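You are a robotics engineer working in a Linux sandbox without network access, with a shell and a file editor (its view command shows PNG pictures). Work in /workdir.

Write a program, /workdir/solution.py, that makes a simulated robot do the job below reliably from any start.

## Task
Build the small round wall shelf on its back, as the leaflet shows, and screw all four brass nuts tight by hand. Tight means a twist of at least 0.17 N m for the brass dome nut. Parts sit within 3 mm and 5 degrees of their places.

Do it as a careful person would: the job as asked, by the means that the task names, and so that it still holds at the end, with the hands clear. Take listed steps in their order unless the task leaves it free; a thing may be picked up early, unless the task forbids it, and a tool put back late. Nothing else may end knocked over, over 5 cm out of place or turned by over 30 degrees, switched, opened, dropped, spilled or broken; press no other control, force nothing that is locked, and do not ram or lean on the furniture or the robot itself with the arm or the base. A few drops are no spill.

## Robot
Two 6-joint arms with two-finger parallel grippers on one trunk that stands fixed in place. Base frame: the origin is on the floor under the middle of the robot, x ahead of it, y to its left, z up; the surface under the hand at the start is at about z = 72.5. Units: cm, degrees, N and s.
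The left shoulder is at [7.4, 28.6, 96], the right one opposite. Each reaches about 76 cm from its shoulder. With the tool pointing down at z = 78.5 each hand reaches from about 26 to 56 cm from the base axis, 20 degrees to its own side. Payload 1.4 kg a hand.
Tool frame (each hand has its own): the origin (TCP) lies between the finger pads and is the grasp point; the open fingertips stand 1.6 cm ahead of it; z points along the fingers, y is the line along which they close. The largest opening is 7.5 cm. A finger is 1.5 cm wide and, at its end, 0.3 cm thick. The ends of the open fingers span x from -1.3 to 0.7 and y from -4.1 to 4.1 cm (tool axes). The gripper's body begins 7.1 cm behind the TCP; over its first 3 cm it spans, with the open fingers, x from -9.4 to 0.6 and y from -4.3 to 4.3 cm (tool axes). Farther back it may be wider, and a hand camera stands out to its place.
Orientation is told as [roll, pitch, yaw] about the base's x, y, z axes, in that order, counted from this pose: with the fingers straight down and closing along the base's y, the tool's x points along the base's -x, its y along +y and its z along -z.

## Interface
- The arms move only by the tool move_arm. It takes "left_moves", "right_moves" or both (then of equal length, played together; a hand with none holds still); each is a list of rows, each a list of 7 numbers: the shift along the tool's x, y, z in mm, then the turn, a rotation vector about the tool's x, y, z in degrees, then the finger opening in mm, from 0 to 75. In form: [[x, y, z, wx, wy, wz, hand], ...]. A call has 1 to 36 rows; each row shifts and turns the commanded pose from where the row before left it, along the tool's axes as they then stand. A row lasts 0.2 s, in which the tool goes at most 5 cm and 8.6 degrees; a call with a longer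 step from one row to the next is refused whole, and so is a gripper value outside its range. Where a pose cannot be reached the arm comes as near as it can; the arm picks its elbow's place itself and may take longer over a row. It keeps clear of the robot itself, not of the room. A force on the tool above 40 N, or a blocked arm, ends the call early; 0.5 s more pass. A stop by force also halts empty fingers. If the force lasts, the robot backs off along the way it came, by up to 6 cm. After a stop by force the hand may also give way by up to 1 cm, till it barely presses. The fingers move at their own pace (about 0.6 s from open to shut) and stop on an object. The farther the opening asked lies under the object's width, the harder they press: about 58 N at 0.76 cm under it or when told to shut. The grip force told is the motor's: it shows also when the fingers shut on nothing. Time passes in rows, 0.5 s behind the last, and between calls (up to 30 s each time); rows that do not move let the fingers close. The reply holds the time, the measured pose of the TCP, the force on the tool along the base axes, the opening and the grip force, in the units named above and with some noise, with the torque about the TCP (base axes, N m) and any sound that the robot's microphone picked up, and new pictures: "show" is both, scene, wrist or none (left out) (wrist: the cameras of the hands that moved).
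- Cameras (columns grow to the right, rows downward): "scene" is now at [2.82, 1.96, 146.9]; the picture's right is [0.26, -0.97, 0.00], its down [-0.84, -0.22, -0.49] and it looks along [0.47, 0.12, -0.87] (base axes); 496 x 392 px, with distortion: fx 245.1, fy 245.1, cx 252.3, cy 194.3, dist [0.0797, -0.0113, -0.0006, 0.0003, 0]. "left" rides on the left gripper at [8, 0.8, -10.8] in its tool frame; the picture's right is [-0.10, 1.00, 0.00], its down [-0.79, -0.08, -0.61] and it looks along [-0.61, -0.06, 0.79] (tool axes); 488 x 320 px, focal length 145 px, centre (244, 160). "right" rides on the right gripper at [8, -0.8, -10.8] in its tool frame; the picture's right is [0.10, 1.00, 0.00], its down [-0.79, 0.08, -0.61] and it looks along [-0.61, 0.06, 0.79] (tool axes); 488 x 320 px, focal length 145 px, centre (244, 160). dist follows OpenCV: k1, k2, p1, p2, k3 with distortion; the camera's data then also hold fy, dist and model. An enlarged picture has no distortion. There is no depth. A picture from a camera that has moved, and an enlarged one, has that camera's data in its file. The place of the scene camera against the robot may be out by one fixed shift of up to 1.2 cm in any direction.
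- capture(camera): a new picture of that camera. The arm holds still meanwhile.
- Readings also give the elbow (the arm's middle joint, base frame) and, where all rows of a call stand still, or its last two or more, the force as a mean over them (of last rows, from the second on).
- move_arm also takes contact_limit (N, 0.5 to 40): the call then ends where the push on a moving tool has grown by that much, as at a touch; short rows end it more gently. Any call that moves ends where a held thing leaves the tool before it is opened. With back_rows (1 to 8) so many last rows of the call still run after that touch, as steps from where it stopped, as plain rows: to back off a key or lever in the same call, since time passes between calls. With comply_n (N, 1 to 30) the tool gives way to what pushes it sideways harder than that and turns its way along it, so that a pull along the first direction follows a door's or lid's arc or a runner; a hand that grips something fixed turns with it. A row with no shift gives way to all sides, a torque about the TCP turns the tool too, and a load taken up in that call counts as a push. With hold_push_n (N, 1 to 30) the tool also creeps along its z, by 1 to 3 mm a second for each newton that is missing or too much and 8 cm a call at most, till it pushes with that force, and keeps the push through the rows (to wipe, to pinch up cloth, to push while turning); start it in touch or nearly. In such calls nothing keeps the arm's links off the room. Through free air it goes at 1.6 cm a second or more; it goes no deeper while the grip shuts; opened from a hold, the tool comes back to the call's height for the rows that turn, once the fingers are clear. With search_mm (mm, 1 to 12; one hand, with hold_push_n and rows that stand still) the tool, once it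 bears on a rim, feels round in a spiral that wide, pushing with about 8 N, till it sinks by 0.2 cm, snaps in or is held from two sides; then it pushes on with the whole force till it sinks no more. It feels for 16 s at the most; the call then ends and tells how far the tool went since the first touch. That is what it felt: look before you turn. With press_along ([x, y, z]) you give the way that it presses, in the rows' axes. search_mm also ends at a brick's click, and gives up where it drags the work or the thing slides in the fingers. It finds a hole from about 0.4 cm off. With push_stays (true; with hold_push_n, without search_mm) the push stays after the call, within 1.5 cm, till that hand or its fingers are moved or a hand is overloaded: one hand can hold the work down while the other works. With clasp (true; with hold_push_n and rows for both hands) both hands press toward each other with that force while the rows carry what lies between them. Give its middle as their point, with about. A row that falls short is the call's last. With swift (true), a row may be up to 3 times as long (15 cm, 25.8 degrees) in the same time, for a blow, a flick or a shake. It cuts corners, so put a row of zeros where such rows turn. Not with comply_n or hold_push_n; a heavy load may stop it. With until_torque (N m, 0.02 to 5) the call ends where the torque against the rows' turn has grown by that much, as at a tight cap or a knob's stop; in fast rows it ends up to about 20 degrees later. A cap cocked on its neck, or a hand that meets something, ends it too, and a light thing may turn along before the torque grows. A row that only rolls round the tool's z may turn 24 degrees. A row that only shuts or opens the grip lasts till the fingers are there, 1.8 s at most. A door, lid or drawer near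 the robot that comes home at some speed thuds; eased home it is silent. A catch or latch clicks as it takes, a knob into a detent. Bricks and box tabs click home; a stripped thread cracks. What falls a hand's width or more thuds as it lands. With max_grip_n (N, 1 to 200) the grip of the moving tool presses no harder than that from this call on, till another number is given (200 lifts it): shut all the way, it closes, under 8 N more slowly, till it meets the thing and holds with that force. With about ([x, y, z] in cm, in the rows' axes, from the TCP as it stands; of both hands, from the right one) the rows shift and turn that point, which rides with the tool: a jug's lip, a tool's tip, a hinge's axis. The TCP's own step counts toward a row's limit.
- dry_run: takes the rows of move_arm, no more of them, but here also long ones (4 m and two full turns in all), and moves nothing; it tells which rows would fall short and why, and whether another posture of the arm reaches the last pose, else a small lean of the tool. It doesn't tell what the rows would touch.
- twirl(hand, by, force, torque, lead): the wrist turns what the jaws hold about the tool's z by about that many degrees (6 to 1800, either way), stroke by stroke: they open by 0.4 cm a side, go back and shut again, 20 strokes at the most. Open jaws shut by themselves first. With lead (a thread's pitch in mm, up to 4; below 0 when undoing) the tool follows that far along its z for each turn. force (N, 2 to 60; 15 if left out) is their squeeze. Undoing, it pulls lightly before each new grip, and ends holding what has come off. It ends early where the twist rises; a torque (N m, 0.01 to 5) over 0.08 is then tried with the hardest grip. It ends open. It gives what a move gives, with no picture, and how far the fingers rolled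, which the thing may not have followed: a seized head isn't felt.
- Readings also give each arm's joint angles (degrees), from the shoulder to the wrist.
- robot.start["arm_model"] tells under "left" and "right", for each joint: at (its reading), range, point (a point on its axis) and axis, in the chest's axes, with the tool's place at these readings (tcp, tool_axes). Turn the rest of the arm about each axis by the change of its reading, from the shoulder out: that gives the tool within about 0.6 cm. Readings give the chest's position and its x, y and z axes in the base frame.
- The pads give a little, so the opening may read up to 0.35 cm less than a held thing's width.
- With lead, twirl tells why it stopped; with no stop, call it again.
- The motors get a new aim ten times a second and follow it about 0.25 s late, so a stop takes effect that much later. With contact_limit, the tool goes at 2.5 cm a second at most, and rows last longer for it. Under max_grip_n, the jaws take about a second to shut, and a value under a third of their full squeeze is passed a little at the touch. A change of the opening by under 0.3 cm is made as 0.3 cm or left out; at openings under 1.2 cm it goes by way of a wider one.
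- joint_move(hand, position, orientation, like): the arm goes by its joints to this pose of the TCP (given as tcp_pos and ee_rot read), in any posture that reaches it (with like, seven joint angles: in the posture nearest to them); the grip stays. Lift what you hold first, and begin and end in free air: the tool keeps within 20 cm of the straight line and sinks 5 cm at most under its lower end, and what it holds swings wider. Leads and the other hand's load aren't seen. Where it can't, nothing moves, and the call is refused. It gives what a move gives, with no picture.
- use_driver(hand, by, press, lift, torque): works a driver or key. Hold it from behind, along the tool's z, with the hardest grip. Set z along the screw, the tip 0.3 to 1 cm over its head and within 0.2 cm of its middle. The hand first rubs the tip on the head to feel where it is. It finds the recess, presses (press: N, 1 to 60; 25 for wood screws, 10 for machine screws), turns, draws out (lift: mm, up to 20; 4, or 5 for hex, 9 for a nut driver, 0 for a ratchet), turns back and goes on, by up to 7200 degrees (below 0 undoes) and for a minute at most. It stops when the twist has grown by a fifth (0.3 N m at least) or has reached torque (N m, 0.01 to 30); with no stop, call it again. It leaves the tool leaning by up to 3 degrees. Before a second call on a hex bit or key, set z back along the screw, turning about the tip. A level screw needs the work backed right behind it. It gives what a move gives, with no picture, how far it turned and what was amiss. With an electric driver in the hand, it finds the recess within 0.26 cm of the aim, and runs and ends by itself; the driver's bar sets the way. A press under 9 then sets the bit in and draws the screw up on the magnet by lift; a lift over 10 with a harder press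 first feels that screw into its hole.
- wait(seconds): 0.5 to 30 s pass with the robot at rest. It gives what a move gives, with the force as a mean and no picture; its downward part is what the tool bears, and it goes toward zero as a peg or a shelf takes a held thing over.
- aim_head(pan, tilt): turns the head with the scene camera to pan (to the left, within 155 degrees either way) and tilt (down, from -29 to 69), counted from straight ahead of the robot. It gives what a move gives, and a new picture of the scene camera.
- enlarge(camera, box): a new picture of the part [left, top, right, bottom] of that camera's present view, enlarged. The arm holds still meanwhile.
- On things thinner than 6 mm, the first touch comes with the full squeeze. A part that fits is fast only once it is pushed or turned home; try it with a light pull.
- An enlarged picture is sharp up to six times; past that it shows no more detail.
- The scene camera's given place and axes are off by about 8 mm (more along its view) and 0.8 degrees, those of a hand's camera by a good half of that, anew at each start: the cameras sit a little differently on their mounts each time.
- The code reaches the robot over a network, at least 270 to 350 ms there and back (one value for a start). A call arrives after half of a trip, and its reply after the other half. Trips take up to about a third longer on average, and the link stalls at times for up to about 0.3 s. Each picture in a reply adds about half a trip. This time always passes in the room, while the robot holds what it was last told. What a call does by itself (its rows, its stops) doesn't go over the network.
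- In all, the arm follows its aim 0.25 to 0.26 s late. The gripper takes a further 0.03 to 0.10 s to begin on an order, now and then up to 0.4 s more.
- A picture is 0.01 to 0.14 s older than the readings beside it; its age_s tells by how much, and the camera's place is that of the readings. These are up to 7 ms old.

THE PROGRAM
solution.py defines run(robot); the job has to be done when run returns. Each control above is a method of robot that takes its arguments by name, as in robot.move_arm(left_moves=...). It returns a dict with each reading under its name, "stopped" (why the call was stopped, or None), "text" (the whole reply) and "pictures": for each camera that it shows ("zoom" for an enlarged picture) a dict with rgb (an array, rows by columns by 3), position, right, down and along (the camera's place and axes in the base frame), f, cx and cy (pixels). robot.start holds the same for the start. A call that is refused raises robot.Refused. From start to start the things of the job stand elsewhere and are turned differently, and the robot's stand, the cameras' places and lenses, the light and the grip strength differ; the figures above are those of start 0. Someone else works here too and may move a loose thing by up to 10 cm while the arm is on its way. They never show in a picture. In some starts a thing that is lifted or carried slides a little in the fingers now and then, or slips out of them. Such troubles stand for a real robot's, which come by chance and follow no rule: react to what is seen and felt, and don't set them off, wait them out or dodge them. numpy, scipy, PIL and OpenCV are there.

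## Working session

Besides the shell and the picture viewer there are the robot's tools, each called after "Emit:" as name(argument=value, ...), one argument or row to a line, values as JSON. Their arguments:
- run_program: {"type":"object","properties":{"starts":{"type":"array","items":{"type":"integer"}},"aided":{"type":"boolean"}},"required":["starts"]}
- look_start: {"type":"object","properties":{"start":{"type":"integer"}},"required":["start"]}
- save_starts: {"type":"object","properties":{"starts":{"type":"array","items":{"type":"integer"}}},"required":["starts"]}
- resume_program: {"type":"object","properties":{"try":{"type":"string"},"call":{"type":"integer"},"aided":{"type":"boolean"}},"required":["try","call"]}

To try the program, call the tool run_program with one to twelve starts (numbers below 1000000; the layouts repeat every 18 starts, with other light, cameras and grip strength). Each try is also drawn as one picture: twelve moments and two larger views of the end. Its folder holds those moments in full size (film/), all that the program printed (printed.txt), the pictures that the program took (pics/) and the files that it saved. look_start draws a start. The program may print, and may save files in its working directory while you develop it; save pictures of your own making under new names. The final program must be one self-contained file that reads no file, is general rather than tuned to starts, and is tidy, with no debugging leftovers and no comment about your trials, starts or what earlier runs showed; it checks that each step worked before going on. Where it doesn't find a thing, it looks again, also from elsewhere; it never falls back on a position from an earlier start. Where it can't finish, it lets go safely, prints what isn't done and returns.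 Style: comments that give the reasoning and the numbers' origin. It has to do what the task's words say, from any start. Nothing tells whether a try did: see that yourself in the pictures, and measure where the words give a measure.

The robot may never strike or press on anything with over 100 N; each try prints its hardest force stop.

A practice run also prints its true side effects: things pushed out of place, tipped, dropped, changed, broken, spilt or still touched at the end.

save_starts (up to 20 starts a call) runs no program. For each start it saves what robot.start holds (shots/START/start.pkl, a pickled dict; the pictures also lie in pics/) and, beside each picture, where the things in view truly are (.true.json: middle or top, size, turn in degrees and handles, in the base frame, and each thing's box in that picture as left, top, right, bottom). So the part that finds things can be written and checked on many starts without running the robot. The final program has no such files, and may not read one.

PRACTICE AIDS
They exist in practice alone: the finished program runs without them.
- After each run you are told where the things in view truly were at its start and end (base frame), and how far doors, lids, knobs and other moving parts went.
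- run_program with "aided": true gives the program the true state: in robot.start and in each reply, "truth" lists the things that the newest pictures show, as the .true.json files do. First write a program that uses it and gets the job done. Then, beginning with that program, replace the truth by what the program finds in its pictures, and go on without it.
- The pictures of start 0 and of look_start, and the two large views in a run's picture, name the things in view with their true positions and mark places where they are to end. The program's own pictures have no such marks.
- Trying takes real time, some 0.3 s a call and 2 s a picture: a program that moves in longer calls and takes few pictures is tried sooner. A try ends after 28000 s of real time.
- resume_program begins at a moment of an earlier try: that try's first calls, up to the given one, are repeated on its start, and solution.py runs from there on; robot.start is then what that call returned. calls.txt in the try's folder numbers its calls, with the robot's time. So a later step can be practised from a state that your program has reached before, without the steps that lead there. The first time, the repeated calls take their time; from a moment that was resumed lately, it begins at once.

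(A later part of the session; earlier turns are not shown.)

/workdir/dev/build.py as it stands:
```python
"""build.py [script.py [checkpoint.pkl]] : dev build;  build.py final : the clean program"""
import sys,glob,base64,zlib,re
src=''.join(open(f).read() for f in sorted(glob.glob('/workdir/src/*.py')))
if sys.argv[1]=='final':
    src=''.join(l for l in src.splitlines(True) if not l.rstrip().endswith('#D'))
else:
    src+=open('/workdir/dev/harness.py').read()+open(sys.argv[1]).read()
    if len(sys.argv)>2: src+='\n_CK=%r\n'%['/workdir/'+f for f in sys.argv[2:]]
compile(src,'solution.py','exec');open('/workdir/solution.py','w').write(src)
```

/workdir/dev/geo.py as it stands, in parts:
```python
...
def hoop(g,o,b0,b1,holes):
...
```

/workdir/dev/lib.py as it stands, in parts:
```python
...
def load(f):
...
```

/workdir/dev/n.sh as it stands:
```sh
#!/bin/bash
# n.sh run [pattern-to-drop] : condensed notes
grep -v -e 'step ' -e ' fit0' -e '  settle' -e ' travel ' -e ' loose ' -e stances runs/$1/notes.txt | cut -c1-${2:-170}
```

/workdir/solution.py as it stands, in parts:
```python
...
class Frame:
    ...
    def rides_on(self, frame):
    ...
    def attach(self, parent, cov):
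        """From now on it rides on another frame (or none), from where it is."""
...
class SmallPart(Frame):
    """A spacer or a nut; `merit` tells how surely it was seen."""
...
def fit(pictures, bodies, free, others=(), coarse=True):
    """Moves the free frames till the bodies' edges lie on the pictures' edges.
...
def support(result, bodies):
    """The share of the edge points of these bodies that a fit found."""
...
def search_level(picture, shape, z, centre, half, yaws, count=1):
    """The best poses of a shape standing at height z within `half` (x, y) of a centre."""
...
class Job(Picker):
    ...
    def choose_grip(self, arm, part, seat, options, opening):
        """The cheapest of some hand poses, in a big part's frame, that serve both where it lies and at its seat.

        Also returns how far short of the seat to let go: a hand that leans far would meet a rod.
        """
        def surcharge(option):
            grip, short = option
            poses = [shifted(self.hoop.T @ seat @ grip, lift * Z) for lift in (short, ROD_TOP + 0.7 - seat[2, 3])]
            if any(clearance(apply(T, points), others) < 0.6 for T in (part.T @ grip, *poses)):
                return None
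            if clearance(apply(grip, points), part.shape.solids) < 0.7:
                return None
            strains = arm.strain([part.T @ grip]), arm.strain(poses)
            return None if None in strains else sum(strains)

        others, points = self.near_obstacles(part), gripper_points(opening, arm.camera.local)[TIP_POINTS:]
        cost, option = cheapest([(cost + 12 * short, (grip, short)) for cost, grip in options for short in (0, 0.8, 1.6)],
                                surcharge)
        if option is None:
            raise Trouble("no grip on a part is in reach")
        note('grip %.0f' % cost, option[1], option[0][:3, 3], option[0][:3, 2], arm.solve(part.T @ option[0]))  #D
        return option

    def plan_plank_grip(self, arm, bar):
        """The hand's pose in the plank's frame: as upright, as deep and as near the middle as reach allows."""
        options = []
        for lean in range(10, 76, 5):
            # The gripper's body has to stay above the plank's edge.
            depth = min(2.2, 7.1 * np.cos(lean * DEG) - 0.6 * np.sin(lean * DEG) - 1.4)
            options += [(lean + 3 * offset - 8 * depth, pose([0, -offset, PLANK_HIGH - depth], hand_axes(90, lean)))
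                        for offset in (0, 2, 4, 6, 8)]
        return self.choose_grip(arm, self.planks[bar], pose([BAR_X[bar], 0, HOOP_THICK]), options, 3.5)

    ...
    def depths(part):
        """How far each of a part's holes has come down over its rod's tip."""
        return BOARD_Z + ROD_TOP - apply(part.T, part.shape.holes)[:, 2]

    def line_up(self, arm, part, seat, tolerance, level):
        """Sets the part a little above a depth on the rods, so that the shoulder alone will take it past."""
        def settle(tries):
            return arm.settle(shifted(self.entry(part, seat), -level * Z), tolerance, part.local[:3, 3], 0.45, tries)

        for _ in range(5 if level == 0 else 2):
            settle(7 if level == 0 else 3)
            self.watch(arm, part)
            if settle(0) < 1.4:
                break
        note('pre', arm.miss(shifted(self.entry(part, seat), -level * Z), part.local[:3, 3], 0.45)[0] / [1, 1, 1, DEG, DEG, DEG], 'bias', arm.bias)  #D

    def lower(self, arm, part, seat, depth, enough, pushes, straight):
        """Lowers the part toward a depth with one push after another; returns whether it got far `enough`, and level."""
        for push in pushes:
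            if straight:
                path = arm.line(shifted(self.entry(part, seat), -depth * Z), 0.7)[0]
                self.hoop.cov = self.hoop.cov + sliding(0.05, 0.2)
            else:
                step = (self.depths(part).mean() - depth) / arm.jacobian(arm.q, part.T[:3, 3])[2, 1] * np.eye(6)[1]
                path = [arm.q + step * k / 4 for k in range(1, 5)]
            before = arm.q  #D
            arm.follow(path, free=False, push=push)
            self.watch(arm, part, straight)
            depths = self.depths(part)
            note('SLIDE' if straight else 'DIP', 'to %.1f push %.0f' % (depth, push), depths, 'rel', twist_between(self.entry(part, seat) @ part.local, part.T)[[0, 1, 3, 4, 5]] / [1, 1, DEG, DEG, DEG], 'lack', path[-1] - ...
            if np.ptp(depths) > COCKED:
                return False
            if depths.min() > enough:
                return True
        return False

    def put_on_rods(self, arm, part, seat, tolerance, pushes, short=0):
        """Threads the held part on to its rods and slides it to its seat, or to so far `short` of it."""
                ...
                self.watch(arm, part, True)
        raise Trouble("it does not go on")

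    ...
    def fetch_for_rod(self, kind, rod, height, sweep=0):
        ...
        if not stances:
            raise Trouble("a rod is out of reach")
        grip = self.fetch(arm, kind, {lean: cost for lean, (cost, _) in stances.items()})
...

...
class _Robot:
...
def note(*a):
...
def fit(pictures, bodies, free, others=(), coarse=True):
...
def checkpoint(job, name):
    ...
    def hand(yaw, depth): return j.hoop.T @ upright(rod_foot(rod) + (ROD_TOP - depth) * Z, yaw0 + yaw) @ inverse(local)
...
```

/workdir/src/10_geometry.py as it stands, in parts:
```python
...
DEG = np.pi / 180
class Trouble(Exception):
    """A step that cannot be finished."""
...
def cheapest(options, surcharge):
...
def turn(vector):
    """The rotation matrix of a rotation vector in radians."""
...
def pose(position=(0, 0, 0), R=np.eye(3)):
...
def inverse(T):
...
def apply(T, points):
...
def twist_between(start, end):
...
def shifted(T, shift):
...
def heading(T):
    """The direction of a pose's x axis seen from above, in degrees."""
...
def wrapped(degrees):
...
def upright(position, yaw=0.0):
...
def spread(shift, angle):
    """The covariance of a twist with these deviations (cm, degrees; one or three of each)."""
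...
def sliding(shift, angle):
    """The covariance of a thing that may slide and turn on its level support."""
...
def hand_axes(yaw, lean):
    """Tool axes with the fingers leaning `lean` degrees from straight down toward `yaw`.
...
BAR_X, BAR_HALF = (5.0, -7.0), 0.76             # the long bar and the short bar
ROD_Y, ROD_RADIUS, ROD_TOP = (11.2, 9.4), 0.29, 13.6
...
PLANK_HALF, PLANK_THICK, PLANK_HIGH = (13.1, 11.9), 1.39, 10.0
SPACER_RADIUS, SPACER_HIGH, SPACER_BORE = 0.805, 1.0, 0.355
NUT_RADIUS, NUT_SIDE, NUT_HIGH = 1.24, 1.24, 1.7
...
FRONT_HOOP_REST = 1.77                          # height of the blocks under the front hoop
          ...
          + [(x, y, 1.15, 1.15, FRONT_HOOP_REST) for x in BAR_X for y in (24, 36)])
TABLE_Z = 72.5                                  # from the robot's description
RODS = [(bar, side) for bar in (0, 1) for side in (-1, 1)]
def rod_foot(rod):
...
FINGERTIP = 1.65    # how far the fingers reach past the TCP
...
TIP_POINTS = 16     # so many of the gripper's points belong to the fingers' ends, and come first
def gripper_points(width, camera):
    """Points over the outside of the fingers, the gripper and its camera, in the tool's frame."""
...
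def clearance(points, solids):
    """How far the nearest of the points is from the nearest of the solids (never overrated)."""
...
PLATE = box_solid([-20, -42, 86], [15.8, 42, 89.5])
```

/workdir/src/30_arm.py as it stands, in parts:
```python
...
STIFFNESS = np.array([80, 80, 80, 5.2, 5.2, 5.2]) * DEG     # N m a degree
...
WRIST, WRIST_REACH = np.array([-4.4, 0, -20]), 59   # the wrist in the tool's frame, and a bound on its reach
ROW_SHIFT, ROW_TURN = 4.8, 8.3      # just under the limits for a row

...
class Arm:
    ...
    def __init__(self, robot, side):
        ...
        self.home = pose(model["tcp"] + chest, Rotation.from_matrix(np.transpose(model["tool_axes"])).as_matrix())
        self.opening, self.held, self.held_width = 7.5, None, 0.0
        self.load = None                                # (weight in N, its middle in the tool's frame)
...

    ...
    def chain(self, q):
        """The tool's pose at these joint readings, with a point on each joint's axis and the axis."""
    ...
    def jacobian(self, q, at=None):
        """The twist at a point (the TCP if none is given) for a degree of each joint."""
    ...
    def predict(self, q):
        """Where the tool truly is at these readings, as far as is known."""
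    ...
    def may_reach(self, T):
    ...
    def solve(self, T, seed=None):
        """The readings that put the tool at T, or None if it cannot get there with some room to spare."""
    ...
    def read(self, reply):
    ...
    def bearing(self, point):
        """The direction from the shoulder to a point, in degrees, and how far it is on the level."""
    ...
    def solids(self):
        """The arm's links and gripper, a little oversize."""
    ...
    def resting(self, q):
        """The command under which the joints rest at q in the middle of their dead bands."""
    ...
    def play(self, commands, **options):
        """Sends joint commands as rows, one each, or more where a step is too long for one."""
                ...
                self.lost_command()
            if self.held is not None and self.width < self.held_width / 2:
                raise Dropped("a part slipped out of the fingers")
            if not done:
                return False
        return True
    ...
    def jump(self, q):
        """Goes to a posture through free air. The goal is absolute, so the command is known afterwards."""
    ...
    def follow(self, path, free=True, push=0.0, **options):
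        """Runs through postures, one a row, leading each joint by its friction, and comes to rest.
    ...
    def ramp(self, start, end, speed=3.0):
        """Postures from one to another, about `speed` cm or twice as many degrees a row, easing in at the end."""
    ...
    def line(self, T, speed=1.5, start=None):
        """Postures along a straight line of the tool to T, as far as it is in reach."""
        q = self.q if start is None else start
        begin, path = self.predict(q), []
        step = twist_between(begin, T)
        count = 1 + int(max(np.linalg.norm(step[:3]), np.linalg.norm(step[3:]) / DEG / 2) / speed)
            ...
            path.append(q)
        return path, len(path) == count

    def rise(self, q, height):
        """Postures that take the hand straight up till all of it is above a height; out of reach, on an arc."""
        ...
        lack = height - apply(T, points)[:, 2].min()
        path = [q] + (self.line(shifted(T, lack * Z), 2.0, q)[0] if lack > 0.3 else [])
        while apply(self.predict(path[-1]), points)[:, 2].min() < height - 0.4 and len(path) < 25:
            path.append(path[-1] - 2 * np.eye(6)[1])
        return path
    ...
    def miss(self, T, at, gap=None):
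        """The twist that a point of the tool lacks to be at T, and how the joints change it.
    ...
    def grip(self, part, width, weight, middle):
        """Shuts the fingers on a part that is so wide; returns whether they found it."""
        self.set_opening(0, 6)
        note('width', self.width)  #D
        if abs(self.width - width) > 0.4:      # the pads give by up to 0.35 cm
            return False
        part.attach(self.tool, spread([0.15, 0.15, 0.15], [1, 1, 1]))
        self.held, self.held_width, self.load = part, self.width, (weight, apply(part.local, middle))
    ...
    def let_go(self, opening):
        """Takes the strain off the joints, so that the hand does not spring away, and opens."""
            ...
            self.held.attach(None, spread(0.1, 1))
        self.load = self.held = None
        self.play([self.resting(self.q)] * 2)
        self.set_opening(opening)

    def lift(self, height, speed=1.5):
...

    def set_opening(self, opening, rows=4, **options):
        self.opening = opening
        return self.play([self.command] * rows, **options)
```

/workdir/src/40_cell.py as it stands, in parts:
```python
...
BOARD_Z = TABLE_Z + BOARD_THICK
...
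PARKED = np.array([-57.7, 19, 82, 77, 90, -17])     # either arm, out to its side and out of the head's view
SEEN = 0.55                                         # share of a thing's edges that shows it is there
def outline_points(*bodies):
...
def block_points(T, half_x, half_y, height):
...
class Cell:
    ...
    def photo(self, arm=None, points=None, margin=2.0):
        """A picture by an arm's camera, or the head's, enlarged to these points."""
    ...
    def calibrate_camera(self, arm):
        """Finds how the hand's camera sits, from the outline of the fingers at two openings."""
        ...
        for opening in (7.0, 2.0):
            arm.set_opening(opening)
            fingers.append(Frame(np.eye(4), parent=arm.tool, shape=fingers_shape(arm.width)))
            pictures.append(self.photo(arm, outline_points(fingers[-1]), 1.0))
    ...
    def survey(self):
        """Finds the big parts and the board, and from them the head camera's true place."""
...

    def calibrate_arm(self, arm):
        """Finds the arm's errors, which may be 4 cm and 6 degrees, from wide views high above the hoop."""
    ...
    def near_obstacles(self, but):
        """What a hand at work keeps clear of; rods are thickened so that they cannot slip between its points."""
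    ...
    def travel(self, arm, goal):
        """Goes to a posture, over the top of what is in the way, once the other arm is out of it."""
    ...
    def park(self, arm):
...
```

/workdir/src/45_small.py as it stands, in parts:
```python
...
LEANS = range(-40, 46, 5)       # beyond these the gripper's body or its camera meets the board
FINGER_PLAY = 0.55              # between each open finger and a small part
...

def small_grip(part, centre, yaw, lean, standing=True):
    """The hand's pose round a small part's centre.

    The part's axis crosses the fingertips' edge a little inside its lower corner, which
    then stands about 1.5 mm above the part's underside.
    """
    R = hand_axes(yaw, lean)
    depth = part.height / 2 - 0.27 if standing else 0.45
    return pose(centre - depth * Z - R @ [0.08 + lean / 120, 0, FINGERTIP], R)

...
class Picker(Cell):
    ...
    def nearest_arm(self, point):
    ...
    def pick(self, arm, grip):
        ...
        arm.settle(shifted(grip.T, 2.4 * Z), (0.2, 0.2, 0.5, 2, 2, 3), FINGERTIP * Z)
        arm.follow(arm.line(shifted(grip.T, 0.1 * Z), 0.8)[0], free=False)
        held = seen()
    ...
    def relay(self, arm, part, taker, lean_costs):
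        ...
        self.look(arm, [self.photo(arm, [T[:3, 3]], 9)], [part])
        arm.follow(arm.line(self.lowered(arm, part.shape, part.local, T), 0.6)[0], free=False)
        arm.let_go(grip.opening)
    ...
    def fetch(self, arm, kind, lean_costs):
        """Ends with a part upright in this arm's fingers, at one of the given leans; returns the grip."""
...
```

```bash
cd /workdir; dev/n.sh 025_start16 260 | grep -v ' width ' | sed 's/  */ /g' | tail -52
```

```text
[386 654s 189] back [[87.3, -28.0]] yaw 85.0 Mz -0.02 tau [-0.36 -0.31 -0.35 -0.15 0.14 -0. ] lag [-0.21 0.18 -0.14] w 4.18 [] off [ 0.08 0.03 -0.47]
[388 659s 207] turned 1440 True [[87.2, 165.0]] yaw -84.6 Mz 0.05 tau [ 0.18 -0.3 -0.76 -0.47 -0.06 0.01] lag [-0.32 0.29 0.26] w 2.34 [] off [-0.02 -0.01 -0.46]
[390 664s 213] back [[87.2, 165.0]] yaw 85.0 Mz -0.01 tau [ 0.58 0.33 0.78 0.59 -0.21 0.12] lag [-0.09 -0.05 -0.39] w 4.22 [] off [-0.01 0.04 -0.49]
[394 670s 238] turned 1609 True [[87.2, -4.0]] yaw -84.2 Mz 0.04 tau [-0.29 -0.11 -0.49 -0.21 0.08 -0.06] lag [-0.31 0.25 0.74] w 2.22 [] off [ 0.06 -0.06 -0.48]
[396 676s 247] back [[87.2, -4.0]] yaw 85.1 Mz 0.01 tau [0.05 0.32 0.33 0.16 0.07 0.02] lag [-0.43 -0.03 -0.33] w 4.22 [] off [ 0.03 0.1 -0.49]
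[399 688s 303] turned 1778 True [[87.1, -179.0]] yaw -84.5 Mz 0.04 tau [-0.28 0.08 0.09 0.14 0.06 -0.09] lag [-0.17 0.25 0.32] w 2.27 [] off [-0.03 -0. -0.5 ]
[401 694s 311] back [[87.1, -179.0]] yaw 85.0 Mz -0.04 tau [0.12 0.48 0.93 0.63 0.02 0.15] lag [ 0.15 -0.05 -0.31] w 4.18 [] off [-0.07 -0.11 -0.57]
[404 706s 363] turned 1948 True [[87.1, 10.0]] yaw -84.5 Mz 0.06 tau [-0.14 0.04 -0.12 0.03 0.02 -0.11] lag [-0.41 0.13 0.31] w 2.37 [] off [ 0. -0.02 -0.55]
[406 712s 370] back [[87.1, 10.0]] yaw 84.9 Mz -0.04 tau [ 0.15 0.92 1.88 1.24 -0.01 0.25] lag [ 0.07 0.06 -0.26] w 4.16 [] off [ 0.06 -0.05 -0.61]
[409 724s 418] turned 2118 True [[87.0, -159.0]] yaw -84.7 Mz 0.01 tau [ 0.15 -0.42 -0.88 -0.5 -0.06 0.05] lag [-0.35 0.21 0.07] w 2.38 [] off [-0.05 -0.01 -0.63]
[411 730s 426] back [[87.0, -159.0]] yaw 85.1 Mz 0.03 tau [ 0.25 0.35 0.84 0.61 -0.05 0.08] lag [-0.15 0.05 -0.29] w 4.18 [] off [-0.11 -0.05 -0.65]
[414 735s 444] STOPPED stopped in row 6 (right hand): the torque grew by the amount asked; the commanded pose is now the measured one t: 735.0
left_tcp_pos: [22.2, 57.99, 98.44]
left_ee_rot: [1.0, -2.3, 40.7]
left_wrist_force: [-0.5, 0.0, 0.4]
left_moment: [-0.02, -0.02, 0.02]
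left_width: 3.98
left_gripper_force: 0.0
left_joint angles: [-57.5, 18.3, 0.0, 81.9, 77.3, 90.3, -16.8]
left_elbow: [11.5, 38.7, 121.09]
right_tcp_pos: [28.
[415 735s 445] turned 2151 False [[87.0, 176.0]] yaw 51.5 Mz -0.26 tau [ 0.35 0.16 0.73 0.6 -0.14 0.36] lag [0. 0. 0.] w 2.22 [] off [-0.09 0.19 -0.66]
[415 735s 445] CHECKPOINT touch
[417 737s 453] cmd 48.5 [[87.0, 176.0]] yaw 51.6 Mz 0.07 tau [ 0.17 0.18 0.99 0.63 -0.06 -0. ] lag [-0.72 1.3 2.87] w 2.22 [] off [-0.08 0.17 -0.68]
[419 739s 462] cmd 45.5 [[87.0, 174.0]] yaw 49.7 Mz 0.26 tau [-0.19 -0.63 -0.99 -0.64 0.1 -0.38] lag [-1.52 1.49 4.01] w 2.22 [] off [-0.06 0.17 -0.65]
[421 740s 470] cmd 42.5 [[87.0, 172.0]] yaw 46.6 Mz 0.32 tau [-0.27 -2.31 -3.24 -1.79 0.16 -0.61] lag [-2.01 1.64 3.92] w 2.22 [] off [-0.05 0.18 -0.65]
[423 742s 478] cmd 39.5 [[87.0, 169.0]] yaw 43.9 Mz 0.39 tau [-0.45 -1.74 -3.03 -1.78 0.17 -0.64] lag [-2.4 1.72 4.12] w 2.22 [] off [-0.06 0.18 -0.64]
[425 744s 486] cmd 36.5 [[87.0, 167.0]] yaw 41.1 Mz 0.42 tau [-0.78 -1.94 -3.36 -1.91 0.27 -0.68] lag [-2.31 1.79 4.26] w 2.22 [] off [-0.05 0.19 -0.65]
[427 746s 494] cmd 33.5 [[87.0, 164.0]] yaw 38.6 Mz 0.47 tau [-0.01 -1.43 -2.69 -1.63 0.03 -0.66] lag [-2.56 1.98 4.83] w 2.22 [] off [-0.04 0.19 -0.65]
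[429 748s 502] cmd 30.5 [[87.0, 162.0]] yaw 35.5 Mz 0.47 tau [-0.7 -1.42 -2.11 -1.14 0.18 -0.61] lag [-1.98 1.93 4.67] w 2.22 [] off [-0.03 0.21 -0.66]
[431 750s 510] cmd 27.5 [[87.0, 160.0]] yaw 33.4 Mz 0.59 tau [ 0.13 -1.54 -2.89 -1.75 -0.06 -0.76] lag [-2.49 2.2 5.56] w 2.22 [] off [-0.05 0.2 -0.63]
[433 752s 519] cmd 24.5 [[87.0, 158.0]] yaw 30.4 Mz 0.64 tau [-0.44 -1.98 -3.29 -1.83 0.11 -0.82] lag [-1.96 2.25 5.5 ] w 2.22 [] off [-0.05 0.23 -0.63]
[435 754s 528] cmd 21.5 [[87.0, 156.0]] yaw 27.6 Mz 0.69 tau [-0. -1.8 -2.95 -1.62 -0.09 -0.79] lag [-2.2 2.11 5.64] w 2.22 [] off [-0.04 0.24 -0.62]
[437 755s 538] cmd 18.5 [[87.0, 154.0]] yaw 25.2 Mz 0.74 tau [-0.29 -1.89 -3.17 -1.75 0.04 -0.87] lag [-2.04 2.36 6.21] w 2.24 [] off [-0.02 0.25 -0.63]
[439 757s 546] cmd 15.5 [[87.0, 152.0]] yaw 22.3 Mz 0.8 tau [-0.1 -1.49 -2.61 -1.42 -0. -0.89] lag [-1.74 2.39 6.3 ] w 2.26 [] off [ 0. 0.26 -0.63]
[441 759s 554] cmd 12.5 [[87.0, 151.0]] yaw 19.2 Mz 0.78 tau [-0.18 -1.35 -2.5 -1.41 -0. -0.86] lag [-1.71 2.44 6.18] w 2.26 [] off [ 0. 0.29 -0.63]
[443 761s 562] cmd 9.5 [[87.0, 150.0]] yaw 16.4 Mz 0.81 tau [-0.46 -1.82 -3.24 -1.79 0.09 -0.92] lag [-1.55 2.55 6.35] w 2.27 [] off [ 0.04 0.32 -0.62]
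[445 763s 570] cmd 4.5 [[87.0, 150.0]] yaw 10.9 Mz 0.77 tau [ 0.02 -1.11 -2.33 -1.35 -0.14 -0.78] lag [-1.26 2.67 5.87] w 2.32 [] off [ 0.09 0.42 -0.63]
[447 765s 577] cmd -0.5 [[87.0, 149.0]] yaw 5.5 Mz 0.62 tau [-0.14 -1.89 -3.39 -1.89 -0.05 -0.65] lag [-0.87 2.39 5.44] w 2.35 [] off [ 0.18 0.51 -0.62]
[449 766s 584] cmd -5.5 [[87.0, 149.0]] yaw -2.3 Mz 0.14 tau [ 0.06 -0.67 -1.99 -1.34 -0.17 -0.07] lag [-0.31 1.75 2.84] w 2.26 [] off [ 0.36 0.61 -0.59]
[450 769s 591] STOPPED stopped in row 3 (right hand): the held thing left the tool; the commanded pose is now the measured one t: 768.6
left_tcp_pos: [22.2, 57.99, 98.44]
left_ee_rot: [1.0, -2.3, 40.7]
left_wrist_force: [-0.2, -0.1, -0.6]
left_mean force: [0.22, -0.19, -0.37]
left_moment: [0.03, 0.07, 0.0]
left_width: 3.98
left_gripper_force: 0.1
left_joint angles: [-57.5, 18.3, 0.0, 81.9, 77.3, 90.3, -16.8]
left_elbow: [11
[451 769s 592] cmd -10.5 [[87.0, 149.0]] yaw -7.6 Mz 0.0 tau [-0.48 -0.45 -0.17 0.07 0.19 -0.05] lag [0. 0. 0.] w 0.0 [] off [ 1.05 1.38 -0.27]
[454 772s 594] open [[87.0, 149.0]] yaw -7.6 Mz -0.03 tau [-0.23 0.57 1.36 0.9 0.08 -0. ] lag [-0.01 0.06 -0.2 ] w 4.16 [] off [ 1.11 1.38 -0.28]
```

```bash
cd /workdir; cp -r src /tmp/src_bak_025; cat > src/50_job.py <<'E'


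# ---------------------------------------------------------------- putting parts on the rods

# How closely a part is lined up (three shifts, three turns), and the pushes (N) that it gets in turn.
# The holes leave 0.08 cm all round; the front hoop is snug for its first few millimetres.
FITS = {"plank": ((0.04, 0.04, 0.22, 0.8, 0.8, 0.2), (0, 2, 4)),
        "spacer": ((0.035, 0.035, 0.22, 2, 2, 8), (0, 2, 4)),
        "hoop": ((0.04, 0.04, 0.22, 0.6, 0.6, 0.2), (4, 8, 12, 16)),
        "nut": ((0.035, 0.035, 0.22, 1.5, 1.5, 8), (2, 3.5, 5))}
COCKED = 0.9        # one hole so much deeper than another is 2.5 degrees; at 4.5 a plank wedges
SEATED = 0.15       # twice the scatter of a height taken from pictures


class Fitter(Picker):
    """Threads held parts on to the rods."""

    def watch(self, arm, part, coarse=True):
        """Finds where a part at the hand is against the hoop, from the hand's camera and the head's."""
        part.cov = part.cov + spread([0.03, 0.01, 0.03], [0.1, 0.2, 0.1])
        self.hoop.cov = self.hoop.cov + sliding(0.02, 0.05)
        points = outline_points(part, self.hoop)
        if isinstance(part, SmallPart):
            pictures = [self.photo(arm, [part.centre - Z], 4.5), self.photo(None, [part.centre], 1)]
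            pictures += [self.photo(arm, points, 1)] if coarse else []
        else:
            pictures = [self.photo(arm, points, 1), self.photo(None, points, 1)]
        if not self.look(arm, pictures, [part, self.hoop], coarse):
            raise Trouble("the part or the back hoop is not where it was")

    def entry(self, part, seat, depth=0.0):
        """The hand's pose that has the held part over its seat, its underside so far below the rods' tips."""
        return self.hoop.T @ shifted(seat, (ROD_TOP - depth - seat[2, 3]) * Z) @ inverse(part.local)

    @staticmethod
    def depths(part):
        """How far each of a part's holes has come down over its rod's tip."""
        return BOARD_Z + ROD_TOP - apply(part.T, part.shape.holes)[:, 2]

    def bring_over(self, arm, seat):
        def above(lift):
            q = arm.solve(self.entry(part, seat, -0.7))
            if q is None:
                raise Trouble("a rod is out of reach")
            return q - lift * SHOULDER

        part = arm.held
        self.travel(arm, above(2))
        part.cov = part.cov + spread([0.1, 0.05, 0.1], [0.5, 0.7, 0.5])
        self.watch(arm, part)
        # A rock of every joint both ways finds the middles of their dead bands under this load.
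        for goal in (above(1.2) + 1.5 * np.array([1, -1, -1, -1, 1, 1]), above(1.2)):
            arm.follow(arm.ramp(arm.q, goal))

    def line_up(self, arm, seat, tolerance, depth):
        """Sets the part a little above a depth on the rods, so that the shoulder alone will take it past."""
        def settle(tries):
            return arm.settle(self.entry(arm.held, seat, depth), tolerance, arm.held.local[:3, 3], 0.45, tries)

        looks, tries = (2, 3) if depth else (5, 7)      # on the rods there is less to choose
        for _ in range(looks):
            settle(tries)
            self.watch(arm, arm.held, False)
            if settle(0) < 1.4:
                break
        note('pre', arm.miss(self.entry(arm.held, seat, depth), arm.held.local[:3, 3], 0.45)[0] / [1, 1, 1, DEG, DEG, DEG], 'bias', arm.bias)  #D

    def lower(self, arm, seat, depth, enough, pushes, straight):
        """Lowers the part toward a depth, pushing harder each time; returns whether it got far `enough`, and level."""
        part = arm.held
        for push in pushes:
            if straight:
                path = arm.line(self.entry(part, seat, depth), 0.7)
                self.hoop.cov = self.hoop.cov + sliding(0.05, 0.2)
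            else:
                step = (self.depths(part).mean() - depth) / arm.jacobian(arm.q, part.T[:3, 3])[2, 1] * SHOULDER
                path = [arm.q + step * k / 4 for k in range(1, 5)]
            arm.follow(path, free=False, push=push)
            self.watch(arm, part, straight)
            depths = self.depths(part)
            note('SLIDE' if straight else 'DIP', 'to %.1f push %.0f' % (depth, push), depths, 'rel', twist_between(self.entry(part, seat) @ part.local, part.T)[[0, 1, 3, 4, 5]] / [1, 1, DEG, DEG, DEG], 'lack', path[-1] - arm.q)  #D
            if np.ptp(depths) > COCKED:
                return False
            if depths.min() > enough:
                return True
        return False

    def put_on_rods(self, arm, seat, kind):
        """Threads the held part on and slides it down to a seat. Where it hangs up, it is lifted and lined up anew."""
        self.bring_over(arm, seat)
        (tolerance, pushes), way = FITS[kind], ROD_TOP - seat[2, 3]
        snag, snags = 0.0, 0        # the first thing to get past is the rods' tips
        while snags < 8:
            if snag is None:
                # Short steps till it is well on: up to there, a hole that hangs up lets the part cock.
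                depth, enough = reached + (0.9 if reached < 2 else 4), reached + 0.25
            else:
                self.line_up(arm, seat, tolerance, snag)
                depth, enough = snag + 0.9, snag + 0.3
            went = self.lower(arm, seat, min(depth, way + 0.35), min(enough, way - SEATED), pushes, snag is None)
            reached, snag = self.depths(arm.held).min(), None
            if reached > way - SEATED:
                return
            if not went:
                snag, snags = (reached if reached > 0.2 else 0.0), snags + 1
                note('SNAG', snag)  #D
                arm.follow(arm.line(self.entry(arm.held, seat, snag - 0.55), 0.4), free=False)
                self.watch(arm, arm.held)
        raise Trouble("it does not go on")

    def leave_on_hoop(self, arm, seat, opening):
        """Lets go, and checks that the part lies on its seat; one that hangs above it is shaken down."""
        part = arm.held
        arm.let_go(opening)
        part.parent, part.local = self.hoop, seat
        self.things += [] if part in self.things else [part]
        for _ in range(3):
            part.cov = spread([0.04, 0.04, 0.4], 0.3)
            self.watch(arm, part)
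            note('LEFT', twist_between(seat, part.local) / [1, 1, 1, DEG, DEG, DEG])  #D
            if part.local[2, 3] < seat[2, 3] + 2 * SEATED:
                part.local = seat
                return
            arm.set_opening(0)
            arm.set_opening(opening)
        raise Trouble("it does not sit on its seat")

    # ---- the planks and the front hoop

    def choose_grip(self, arm, part, seat, options, opening):
        """The cheapest of some hand poses, in a big part's frame, that serve both where it lies and at its seat.

        Also returns how far short of the seat to let go: a hand that leans far would meet a rod.
        """
        def surcharge(option):
            grip, short = option
            poses = [shifted(self.hoop.T @ seat @ grip, lift * Z) for lift in (short, ROD_TOP + 0.7 - seat[2, 3])]
            if (any(clearance(apply(T, rest), others) < 0.6 for T in (part.T @ grip, *poses))
                    or clearance(apply(grip, rest), part.shape.solids) < 0.7
                    or clearance(apply(part.T @ grip, tips), others + self.board.solids()) < 0.1):
                return None
            strains = arm.strain([part.T @ grip]), arm.strain(poses)
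            return None if None in strains else sum(strains)

        others = self.near_obstacles(part)
        tips, rest = np.split(gripper_points(opening, arm.camera.local), [TIP_POINTS])
        options = [(cost + 12 * short, (grip, short)) for cost, grip in options for short in (0, 0.8, 1.6)]
        cost, option = cheapest(options, surcharge)
        if option is None:
            raise Trouble("no grip on it is in reach")
        note('grip %.0f' % cost, option[1], option[0][:3, 3], option[0][:3, 2], arm.solve(part.T @ option[0]))  #D
        return option

    def take(self, arm, part, seat, options, opening, width, weight, middle):
        """Picks up a big part, looking again on the way down; returns the pose at which to let go of it."""
        def see(doubt):
            part.cov = doubt
            if not self.look(arm, [self.photo(arm, outline_points(part), 4)], [part]):
                raise Trouble("it is not where it was")

        arm.opening = opening
        for height in (9.0, 4.5):
            grip, short = self.choose_grip(arm, part, seat, options, opening - 1)
            self.travel(arm, arm.solve(shifted(part.T @ grip, height * Z)))
            see(sliding(0.05, 0.1))
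        arm.settle(shifted(part.T @ grip, height * Z), (0.4, 0.4, 0.6, 2, 2, 2))
        arm.follow(arm.line(part.T @ grip))
        see(sliding(0.05, 0.1))
        arm.settle(part.T @ grip, (0.15, 0.2, 0.25, 0.7, 0.7, 0.7))
        if not arm.grip(part, width, weight, middle):
            raise Trouble("the fingers missed it")
        see(part.cov)
        arm.lift(4, 0.8)
        see(spread([0.1, 0.03, 0.1], [0.3, 1.5, 0.3]))
        note('grip is', twist_between(inverse(grip), part.local) / [1, 1, 1, DEG, DEG, DEG])  #D
        return shifted(seat, short * Z)

    def fit_plank(self, bar):
        arm, plank, seat = self.right, self.planks[bar], pose([BAR_X[bar], 0, PLANK_SEAT])
        # A plank is the same either way round: its own y is taken to point away from the arm.
        if (plank.T[:3, 3] - arm.pivots[0]) @ plank.T[:3, 1] < 0:
            plank.local = plank.local @ upright(np.zeros(3), 180)
        options = []        # as upright, as deep and as near the middle as reach allows
        for lean in range(10, 76, 5):
            # The gripper's body has to stay above the plank's edge.
            depth = min(2.2, 7.1 * np.cos(lean * DEG) - 0.6 * np.sin(lean * DEG) - 1.4)
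            options += [(lean + 3 * offset - 8 * depth, pose([0, -offset, PLANK_HIGH - depth], hand_axes(90, lean)))
                        for offset in (0, 2, 4, 6, 8)]
        release = self.take(arm, plank, seat, options, 4.5, PLANK_THICK, PLANK_WEIGHT[bar], PLANK_HIGH / 2 * Z)
        self.put_on_rods(arm, release, "plank")
        self.leave_on_hoop(arm, seat, 4.5)

    def fit_front_hoop(self):
        arm, seat, options = self.nearest_arm(self.front.T[:3, 3]), pose(FRONT_SEAT * Z), []
        # Across a bar, near its middle, with the fingertips reaching past it where there is room.
        for x, y, tip, yaw, lean in itertools.product(BAR_X, (0, -2.5, 2.5), (-0.45, 0.25), (-90, 90), range(-10, 36, 5)):
            R = hand_axes(yaw, lean)
            options.append((abs(x) + 3 * abs(y) + 30 * tip + abs(lean - 15) / 2, pose([x, y, tip] - R @ tip_corner(lean), R)))
        self.take(arm, self.front, seat, options, 4.5, 2 * BAR_HALF, HOOP_WEIGHT, np.zeros(3))
        self.put_on_rods(arm, seat, "hoop")
        self.leave_on_hoop(arm, seat, 4.0)

    # ---- spacers and nuts

    def stances(self, arm, part):
        """For each lean that serves for a small part on its rod: a cost, the best yaw and the range of yaws round it."""
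        def strain(yaw, lean):
            poses = [small_grip(part, part.centre + lift * Z, yaw, lean) for lift in (0, self.depths(part)[0] + 1)]
            clear = arm.may_reach(poses[0]) and all(
                clearance(apply(T, points), obstacles) > 0.7 and clearance(apply(T, points), [PLATE]) > 2 for T in poses)
            cost = arm.strain(poses) if clear else None
            return np.inf if cost is None else cost

        points = gripper_points(2 * part.radius + 2 * FINGER_PLAY, arm.camera.local)[TIP_POINTS:]
        obstacles, swings, found = self.near_obstacles(None), np.arange(-90, 91, 15), {}
        yaws = arm.bearing(part.centre)[0] + swings
        for lean in range(0, max(LEANS) + 1, 5):
            strains = np.array([strain(yaw, lean) for yaw in yaws])
            costs = strains + abs(swings) / 4 + abs(lean - 20) / 2
            low = high = best = costs.argmin()
            while low > 0 and strains[low - 1] < strains[best] + 20:
                low -= 1
            while high < len(yaws) - 1 and strains[high + 1] < strains[best] + 20:
                high += 1
            # A nut takes six turns, so short strokes are dear.
            strokes = 2200 / max(yaws[high] - yaws[low], 1) if part.kind == "nut" else 0
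            found[lean] = costs[best] + strokes, yaws[best], (yaws[high], yaws[low])
        least = min(cost for cost, *_ in found.values())
        return {lean: stance for lean, stance in found.items() if stance[0] < least + 15}

    def fetch_for_rod(self, kind, rod, height):
        """Picks up a part for a rod; returns the arm, its lean and its stance at the rod."""
        arm = self.nearest_arm(apply(self.hoop.T, [0, 40 * rod[1], 0]))
        stances = self.stances(arm, SmallPart(kind, self.hoop.T @ pose(rod_foot(rod) + height * Z)))
        note('stances', arm.side, rod, {k: (round(c), round(y), round(r[0] - r[1])) for k, (c, y, r) in stances.items()})  #D
        if not stances:
            raise Trouble("its rod is out of reach")
        lean = self.fetch(arm, kind, {lean: stance[0] for lean, stance in stances.items()}).lean
        return arm, lean, stances[lean]

    def round_seat(self, arm, rod, height, yaw, lean):
        """The seat of the round part in this hand, turned to suit the hand's yaw."""
        turned = hand_axes(yaw, lean) @ arm.held.local[:3, :3]
        return upright(rod_foot(rod) + height * Z, heading(turned) - heading(self.hoop.T))

    def fit_spacer(self, rod):
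        arm, lean, (_, yaw, _) = self.fetch_for_rod("spacer", rod, SPACER_SEAT)
        seat = self.round_seat(arm, rod, SPACER_SEAT, yaw, lean)
        self.put_on_rods(arm, seat, "spacer")
        self.leave_on_hoop(arm, seat, 2 * (SPACER_RADIUS + FINGER_PLAY))
E
cat > src/60_nuts.py <<'E'


# ---------------------------------------------------------------- screwing the nuts on

PITCH = 0.1                 # an M6 thread
THREAD_START = 0.27         # how deep a nut sits on the rod's tip before it is turned
FREE_RUN = 1700             # degrees that a nut surely runs free: 5.3 mm of thread are 1900
TIGHT = 0.40                # N m as read; less the wrist's friction (0.06), twice the 0.17 asked for
NUT_OPENING = 4.2


class Spanner:
    """A hand that swings round a rod to turn its nut. It leans, so the whole arm takes part."""

    def __init__(self, cell, arm, rod, lean, stroke):
        self.cell, self.arm, self.rod, self.lean, (self.first, self.last) = cell, arm, rod, lean, stroke
        self.nut, self.turned = arm.held, 0.0
        self.hold = inverse(self.nut_at(self.yaw())) @ arm.tool.T

    def yaw(self):
        middle = (self.first + self.last) / 2
        return middle + wrapped(np.arctan2(-self.arm.tool.T[0, 1], self.arm.tool.T[1, 1]) / DEG - middle)

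    def nut_at(self, yaw):
        """The nut's pose, as far down as the strokes have brought it, turned to a yaw."""
        height = max(NUT_SEAT, ROD_TOP - THREAD_START - PITCH * self.turned / 360)
        return upright(apply(self.cell.hoop.T, rod_foot(self.rod) + height * Z), yaw)

    def swing(self, end, step, **options):
        """Swings to a yaw, `step` degrees a row; returns whether nothing stopped the hand."""
        path = [self.arm.q]
        for yaw in np.linspace(self.yaw(), end, int(abs(end - self.yaw()) / step) + 2)[1:]:
            q = self.arm.solve(self.nut_at(yaw) @ self.hold, path[-1])
            path += [] if q is None else [q]
        return self.arm.follow(path[1:] or path, **options)

    def look(self):
        """Checks that the nut is on its rod; returns the gap under it."""
        self.nut.parent, self.nut.local = self.cell.hoop, inverse(self.cell.hoop.T) @ self.nut_at(0)
        self.nut.cov = spread([0.02, 0.02, 0.15], 0.3)
        self.cell.watch(self.arm, self.nut)
        note('NUT turned %.0f gap %.2f' % (self.turned, self.nut.local[2, 3] - NUT_SEAT), 'hand off', twist_between(self.nut_at(self.yaw()) @ self.hold, self.arm.tool.T)[:3])  #D
        return self.nut.local[2, 3] - NUT_SEAT

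    def open(self):
        if self.arm.held is not None:
            self.arm.let_go(NUT_OPENING)
            self.cell.things.append(self.nut)
            # From now on the fingertips keep 3 mm above the hoop.
            self.hold = small_grip(self.nut, (NUT_SIDE / 2 + 0.15) * Z, 0, self.lean)
        else:
            self.arm.let_go(NUT_OPENING)

    def come_back(self):
        """Returns from afar to a nut that has been begun."""
        self.arm.opening = NUT_OPENING
        goal = self.nut_at(self.first) @ self.hold
        self.cell.travel(self.arm, self.arm.solve(shifted(goal, 3 * Z)))
        self.look()
        self.arm.follow(self.arm.line(self.nut_at(self.first) @ self.hold, 0.8))

    def new_grip(self, look):
        self.open()
        self.swing(self.first, 17, swift=True)
        for attempt in range(3):
            if look or attempt:
                self.look()
            self.arm.settle(self.nut_at(self.first) @ self.hold, (0.25, 0.25, 0.18, 2, 2, 8), FINGERTIP * Z, tries=3)
            self.arm.set_opening(0)
            if abs(self.arm.width - 2 * NUT_RADIUS) < PAD_GIVE:
                return
            self.open()
        raise Trouble("the fingers miss the nut")

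    def stroke(self):
        """Turns the nut clockwise by one stroke; returns whether it ran free."""
        before = self.yaw()
        if self.turned + before - self.last < FREE_RUN:
            # A light push during the first turn makes the thread take.
            free = self.swing(self.last, 17, swift=True, free=False, push=2 * (self.turned < 360))
        else:
            free = self.swing(self.last, 7.5, free=False, until_torque=0.12)
        self.turned += before - self.yaw()
        return free and self.yaw() < self.last + 4

    def tighten(self):
        """Turns on in small steps; returns whether the twist rose to TIGHT before the stroke's end."""
        before, tight = self.yaw(), False
        for yaw in np.arange(before - 5, max(before - 50, self.last), -4):
            q = self.arm.solve(self.nut_at(yaw) @ self.hold, self.arm.q)
            if q is None or not self.arm.play([self.arm.resting(q)] * 3):
                break
            # The motors' torque also shows friction; the soft wrist's trailing has to bear it out.
            trailing = (self.yaw() - yaw) * STIFFNESS[5]
            note('TWIST %.0f Mz %.2f trailing %.2f' % (before - self.yaw(), self.arm.moment[2], trailing), 'w', self.arm.width)  #D
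            tight = self.arm.moment[2] > TIGHT and trailing > 0.75 * TIGHT
            if tight:
                break
        self.turned += before - self.yaw()
        return tight

    def screw_down(self):
        """Runs the nut down and tightens it, and leaves the fingers open round it."""
        free = True
        for count in range(70):
            if self.arm.held is None:
                self.new_grip(look=count % 4 == 1)
            if free:
                free = self.stroke()
            if not free and self.yaw() > self.last + 25:
                if self.tighten():
                    break
                free = self.arm.moment[2] < TIGHT / 2
            self.open()
            if self.turned > 2.5 * FREE_RUN:
                raise Trouble("the nut turns without getting tight")
        else:
            raise Trouble("the nut does not get tight")
        self.open()
        if self.look() > 2 * SEATED:
            raise Trouble("the nut is stuck above the hoop")
E
cat > src/70_run.py <<'E'


# ---------------------------------------------------------------- the job

class Job(Fitter):

    def __init__(self, robot):
        super().__init__(robot)
        self.spanners = {}      # for the nuts that have been begun

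    def prepare(self):
        for arm in self.arms:
            arm.follow(arm.ramp(arm.q, PARKED, 4.0))
            arm.jump(PARKED)
            arm.bias[:] = 0
            if not self.calibrate_camera(arm):
                raise Trouble(f"the {arm.side} camera does not show its fingers")
        self.survey()
        for arm in self.arms:
            self.calibrate_arm(arm)

    def fit_nut(self, rod):
        if rod in self.spanners:
            self.spanners[rod].come_back()
        else:
            arm, lean, (_, _, stroke) = self.fetch_for_rod("nut", rod, NUT_SEAT)
            self.put_on_rods(arm, self.round_seat(arm, rod, ROD_TOP - THREAD_START - 0.05, stroke[0], lean), "nut")
            self.spanners[rod] = Spanner(self, arm, rod, lean, stroke)
        self.spanners[rod].screw_down()

    def steps(self):
        """The leaflet's steps. Far rods come first, as the hand leans over the near ones."""
        names = {rod: f"{('far', 'near')[rod[0]]} {'left' if rod[1] > 0 else 'right'}" for rod in RODS}
        rods = sorted(RODS, key=lambda rod: rod[1])
        return [("the long plank", self.fit_plank, 0), ("the short plank", self.fit_plank, 1),
                *((f"the {names[rod]} spacer", self.fit_spacer, rod) for rod in rods),
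                ("the front hoop", self.fit_front_hoop),
                *((f"the {names[rod]} nut", self.fit_nut, rod) for rod in rods)]

    def clear_hands(self):
        """Puts down what the hands hold, where it was taken from, and parks them."""
        for arm in self.arms:
            if arm.held is not None:
                self.put_back(arm)
            elif arm.opening == 0:
                arm.let_go(4.5)
            self.park(arm)

    def put_back(self, arm):
        part = arm.held
        try:
            self.travel(arm, arm.solve(shifted(arm.taken_from @ inverse(part.local), 4.5 * Z)))
            self.look(arm, [self.photo(arm, outline_points(part), 4)], [part])
            arm.settle(shifted(arm.taken_from @ inverse(part.local), 4 * Z), (0.2, 0.2, 0.5, 1, 1, 1), part.local[:3, 3])
            arm.follow(arm.line(arm.taken_from @ inverse(part.local), 0.7), free=False)
        except Dropped:
            pass
        arm.let_go(max(4.5, arm.width + 1))

    def build(self, done=0):
        """Does the steps in their order, each with three more tries; returns the names of those left undone."""
        steps = self.steps()
        for number, (name, action, *arguments) in list(enumerate(steps))[done:]:
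            for attempt in range(4):
                try:
                    if attempt:
                        self.clear_hands()
                        self.find_again()
                    action(*arguments)
                    break
                except (Trouble, self.robot.Refused) as trouble:
                    print(f"{name}: {trouble}")
                    note('TROUBLE', name, repr(trouble))  #D
            else:
                return [name for name, *_ in steps[number:]]
            self.done = number + 1; checkpoint(self, name)  #D
        return []
E
python3 - <<'E'
def sub(f,a,b,n=1):
    s=open(f).read(); assert s.count(a)>=1,(f,a); open(f,'w').write(s.replace(a,b) if n==0 else s.replace(a,b,n))
g='/workdir/src/10_geometry.py'
sub(g,'''TABLE_Z = 72.5 ''','''# The heights of the seats up a rod. A hoop's edges are rounded: it is 0.9 thick, though its outline is less.
PLANK_SEAT, SPACER_SEAT, FRONT_SEAT, NUT_SEAT = np.cumsum([0.9, PLANK_HIGH, SPACER_HIGH, 0.9])
PLANK_WEIGHT, HOOP_WEIGHT = (1.7, 1.55), 1.7    # N, from how far the wrist sags under each
TABLE_Z = 72.5 ''')
a='/workdir/src/30_arm.py'
sub(a,'''ROW_SHIFT, ROW_TURN''','''SHOULDER = np.eye(6)[1]     # a degree of the joint that lowers the whole arm
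PAD_GIVE = 0.4              # the opening reads up to 0.35 cm less than the width held
ROW_SHIFT, ROW_TURN''')
sub(a,"2 * np.eye(6)[1]","2 * SHOULDER",0)
sub(a,'''        """Postures along a straight line of the tool to T, as far as it is in reach."""
        q = self.q if start is None else start
        begin, path = self.predict(q), []
''','''        """Postures along a straight line of the tool to T, as far as it is in reach."""
        start = q = self.q if start is None else start
        begin, path = self.predict(q), []
''')
sub(a,"        return path, len(path) == count\n","        return path or [start]\n")
sub(a,"2.0, q)[0] if lack","2.0, q) if lack")
sub(a,'''        self.set_opening(0, 6)
        note('width', self.width)  #D
        if abs(self.width - width) > 0.4:      # the pads give by up to 0.35 cm
            return False
''','''        self.set_opening(0, 5)
        note('width', self.width)  #D
        if abs(self.width - width) > PAD_GIVE:
            return False
        self.taken_from = part.T
''')
sub(a,"        self.follow(self.line(shifted(self.tool.T, height * Z), speed)[0] or [self.q - 2 * SHOULDER])",
"        self.follow(self.rise(self.q, apply(self.tool.T, self.points())[:, 2].min() + height, speed))")
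sub(a,"    def rise(self, q, height):","    def rise(self, q, height, speed=2.0):")
sub(a,"lack * Z), 2.0, q)","lack * Z), speed, q)")
sub(a,"def set_opening(self, opening, rows=4, **options):\n        self.opening = opening\n        return self.play([self.command] * rows, **options)","def set_opening(self, opening, rows=2):\n        self.opening = opening\n        self.play([self.command] * rows)")
sub(a,'''        self.load = self.held = None
        self.play([self.resting(self.q)] * 2)
        self.set_opening(opening)''','''        self.load = self.held = None
        if abs(self.command - self.resting(self.q)).max() > 0.8:
            self.play([self.resting(self.q)] * 2)
        self.set_opening(opening)''')
sub(a,'''            if self.held is not None and self.width < self.held_width / 2:
''','''            if self.held is not None and self.width < self.held_width / 2:
                self.held.attach(None, spread(0.1, 1))
                self.load = self.held = None
''')
sub(a,"self.opening, self.held, self.held_width = 7.5, None, 0.0","self.opening, self.held, self.held_width, self.taken_from = 7.5, None, 0.0, None")
m='/workdir/src/45_small.py'
sub(m,", 0.8)[0], free",", 0.8), free"); sub(m,", 0.6)[0], free",", 0.6), free")
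sub(m,'''def small_grip(part, centre, yaw, lean, standing=True):
    """The hand's pose round a small part's centre.

    The part's axis crosses the fingertips' edge a little inside its lower corner, which
    then stands about 1.5 mm above the part's underside.
    """
''','''def tip_corner(lean):
    """The point of the fingertips' edge, a little inside its lower corner, that is aimed at a part."""
    return np.array([0.08 + lean / 120, 0, FINGERTIP])


def small_grip(part, centre, yaw, lean, standing=True):
    """The hand's pose round a small part's centre; the fingertips end about 1.5 mm above its underside."""
''')
sub(m,"R @ [0.08 + lean / 120, 0, FINGERTIP], R)","R @ tip_corner(lean), R)")
c='/workdir/src/40_cell.py'
sub(c,'''    def calibrate_arm(self, arm):''','''    def find_again(self):
        """With both arms parked: finds the big parts that are not where they were, within 12 cm."""
        for thing in (self.hoop, self.front, *self.planks):
            if thing.parent is not None:
                continue
            riders = [body for body in self.things if body.rides_on(thing)]
            others = [body for body in self.things if body not in riders]
            centre, yaw, found = thing.T[:2, 3], heading(thing.T), []
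            picture = self.photo(points=block_points(pose([*centre, BOARD_Z]), 27, 27, 5), margin=0)
            floors = (BOARD_Z, BOARD_Z + FRONT_HOOP_REST) if thing is self.front else (BOARD_Z,)
            starts = itertools.chain([thing.T], (T for z in floors for T in search_level(
                picture, thing.shape, z, centre, (12, 12), yaw + np.arange(-48, 49, 4), 3)))
            for T in starts:
                thing.local = T
                thing.cov = spread([0.4, 0.4, 0.3], [1.5, 1.5, 2]) if thing is self.front else sliding(0.4, 2)
                found.append((support(fit([picture], riders, [thing], others), riders), thing.local))
                if found[-1][0] > 0.75:
                    break
            share, thing.local = max(found, key=lambda item: item[0])
            note('AGAIN %.2f' % share, thing.T[:3, 3], heading(thing.T), 'was', centre, yaw)  #D
            if share < SEEN:
                raise Trouble("a big part is not to be found")
            thing.cov = sliding(0.2, 0.5)
            fit([self.photo(points=outline_points(*riders), margin=1)], riders, [thing], others)

    def calibrate_arm(self, arm):''')
sub(c,"            arm.set_opening(opening)\n","            arm.set_opening(opening, 4)\n")
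E
cat > dev/s1.py <<'E'
def dev_run(robot, j):
    if j is None:
        j = Job(robot); j.prepare(); j.done = 0; checkpoint(j, 'survey')
    left = j.build(j.done)
    j.clear_hands(); j.photo(None, outline_points(j.hoop, j.front)); print('LEFT', left)
E
grep -n ')\[0\]' src/*.py | grep line; python3 dev/build.py dev/s1.py; python3 -m pyflakes solution.py 2>/dev/null | head
```

```text
(no output)
```

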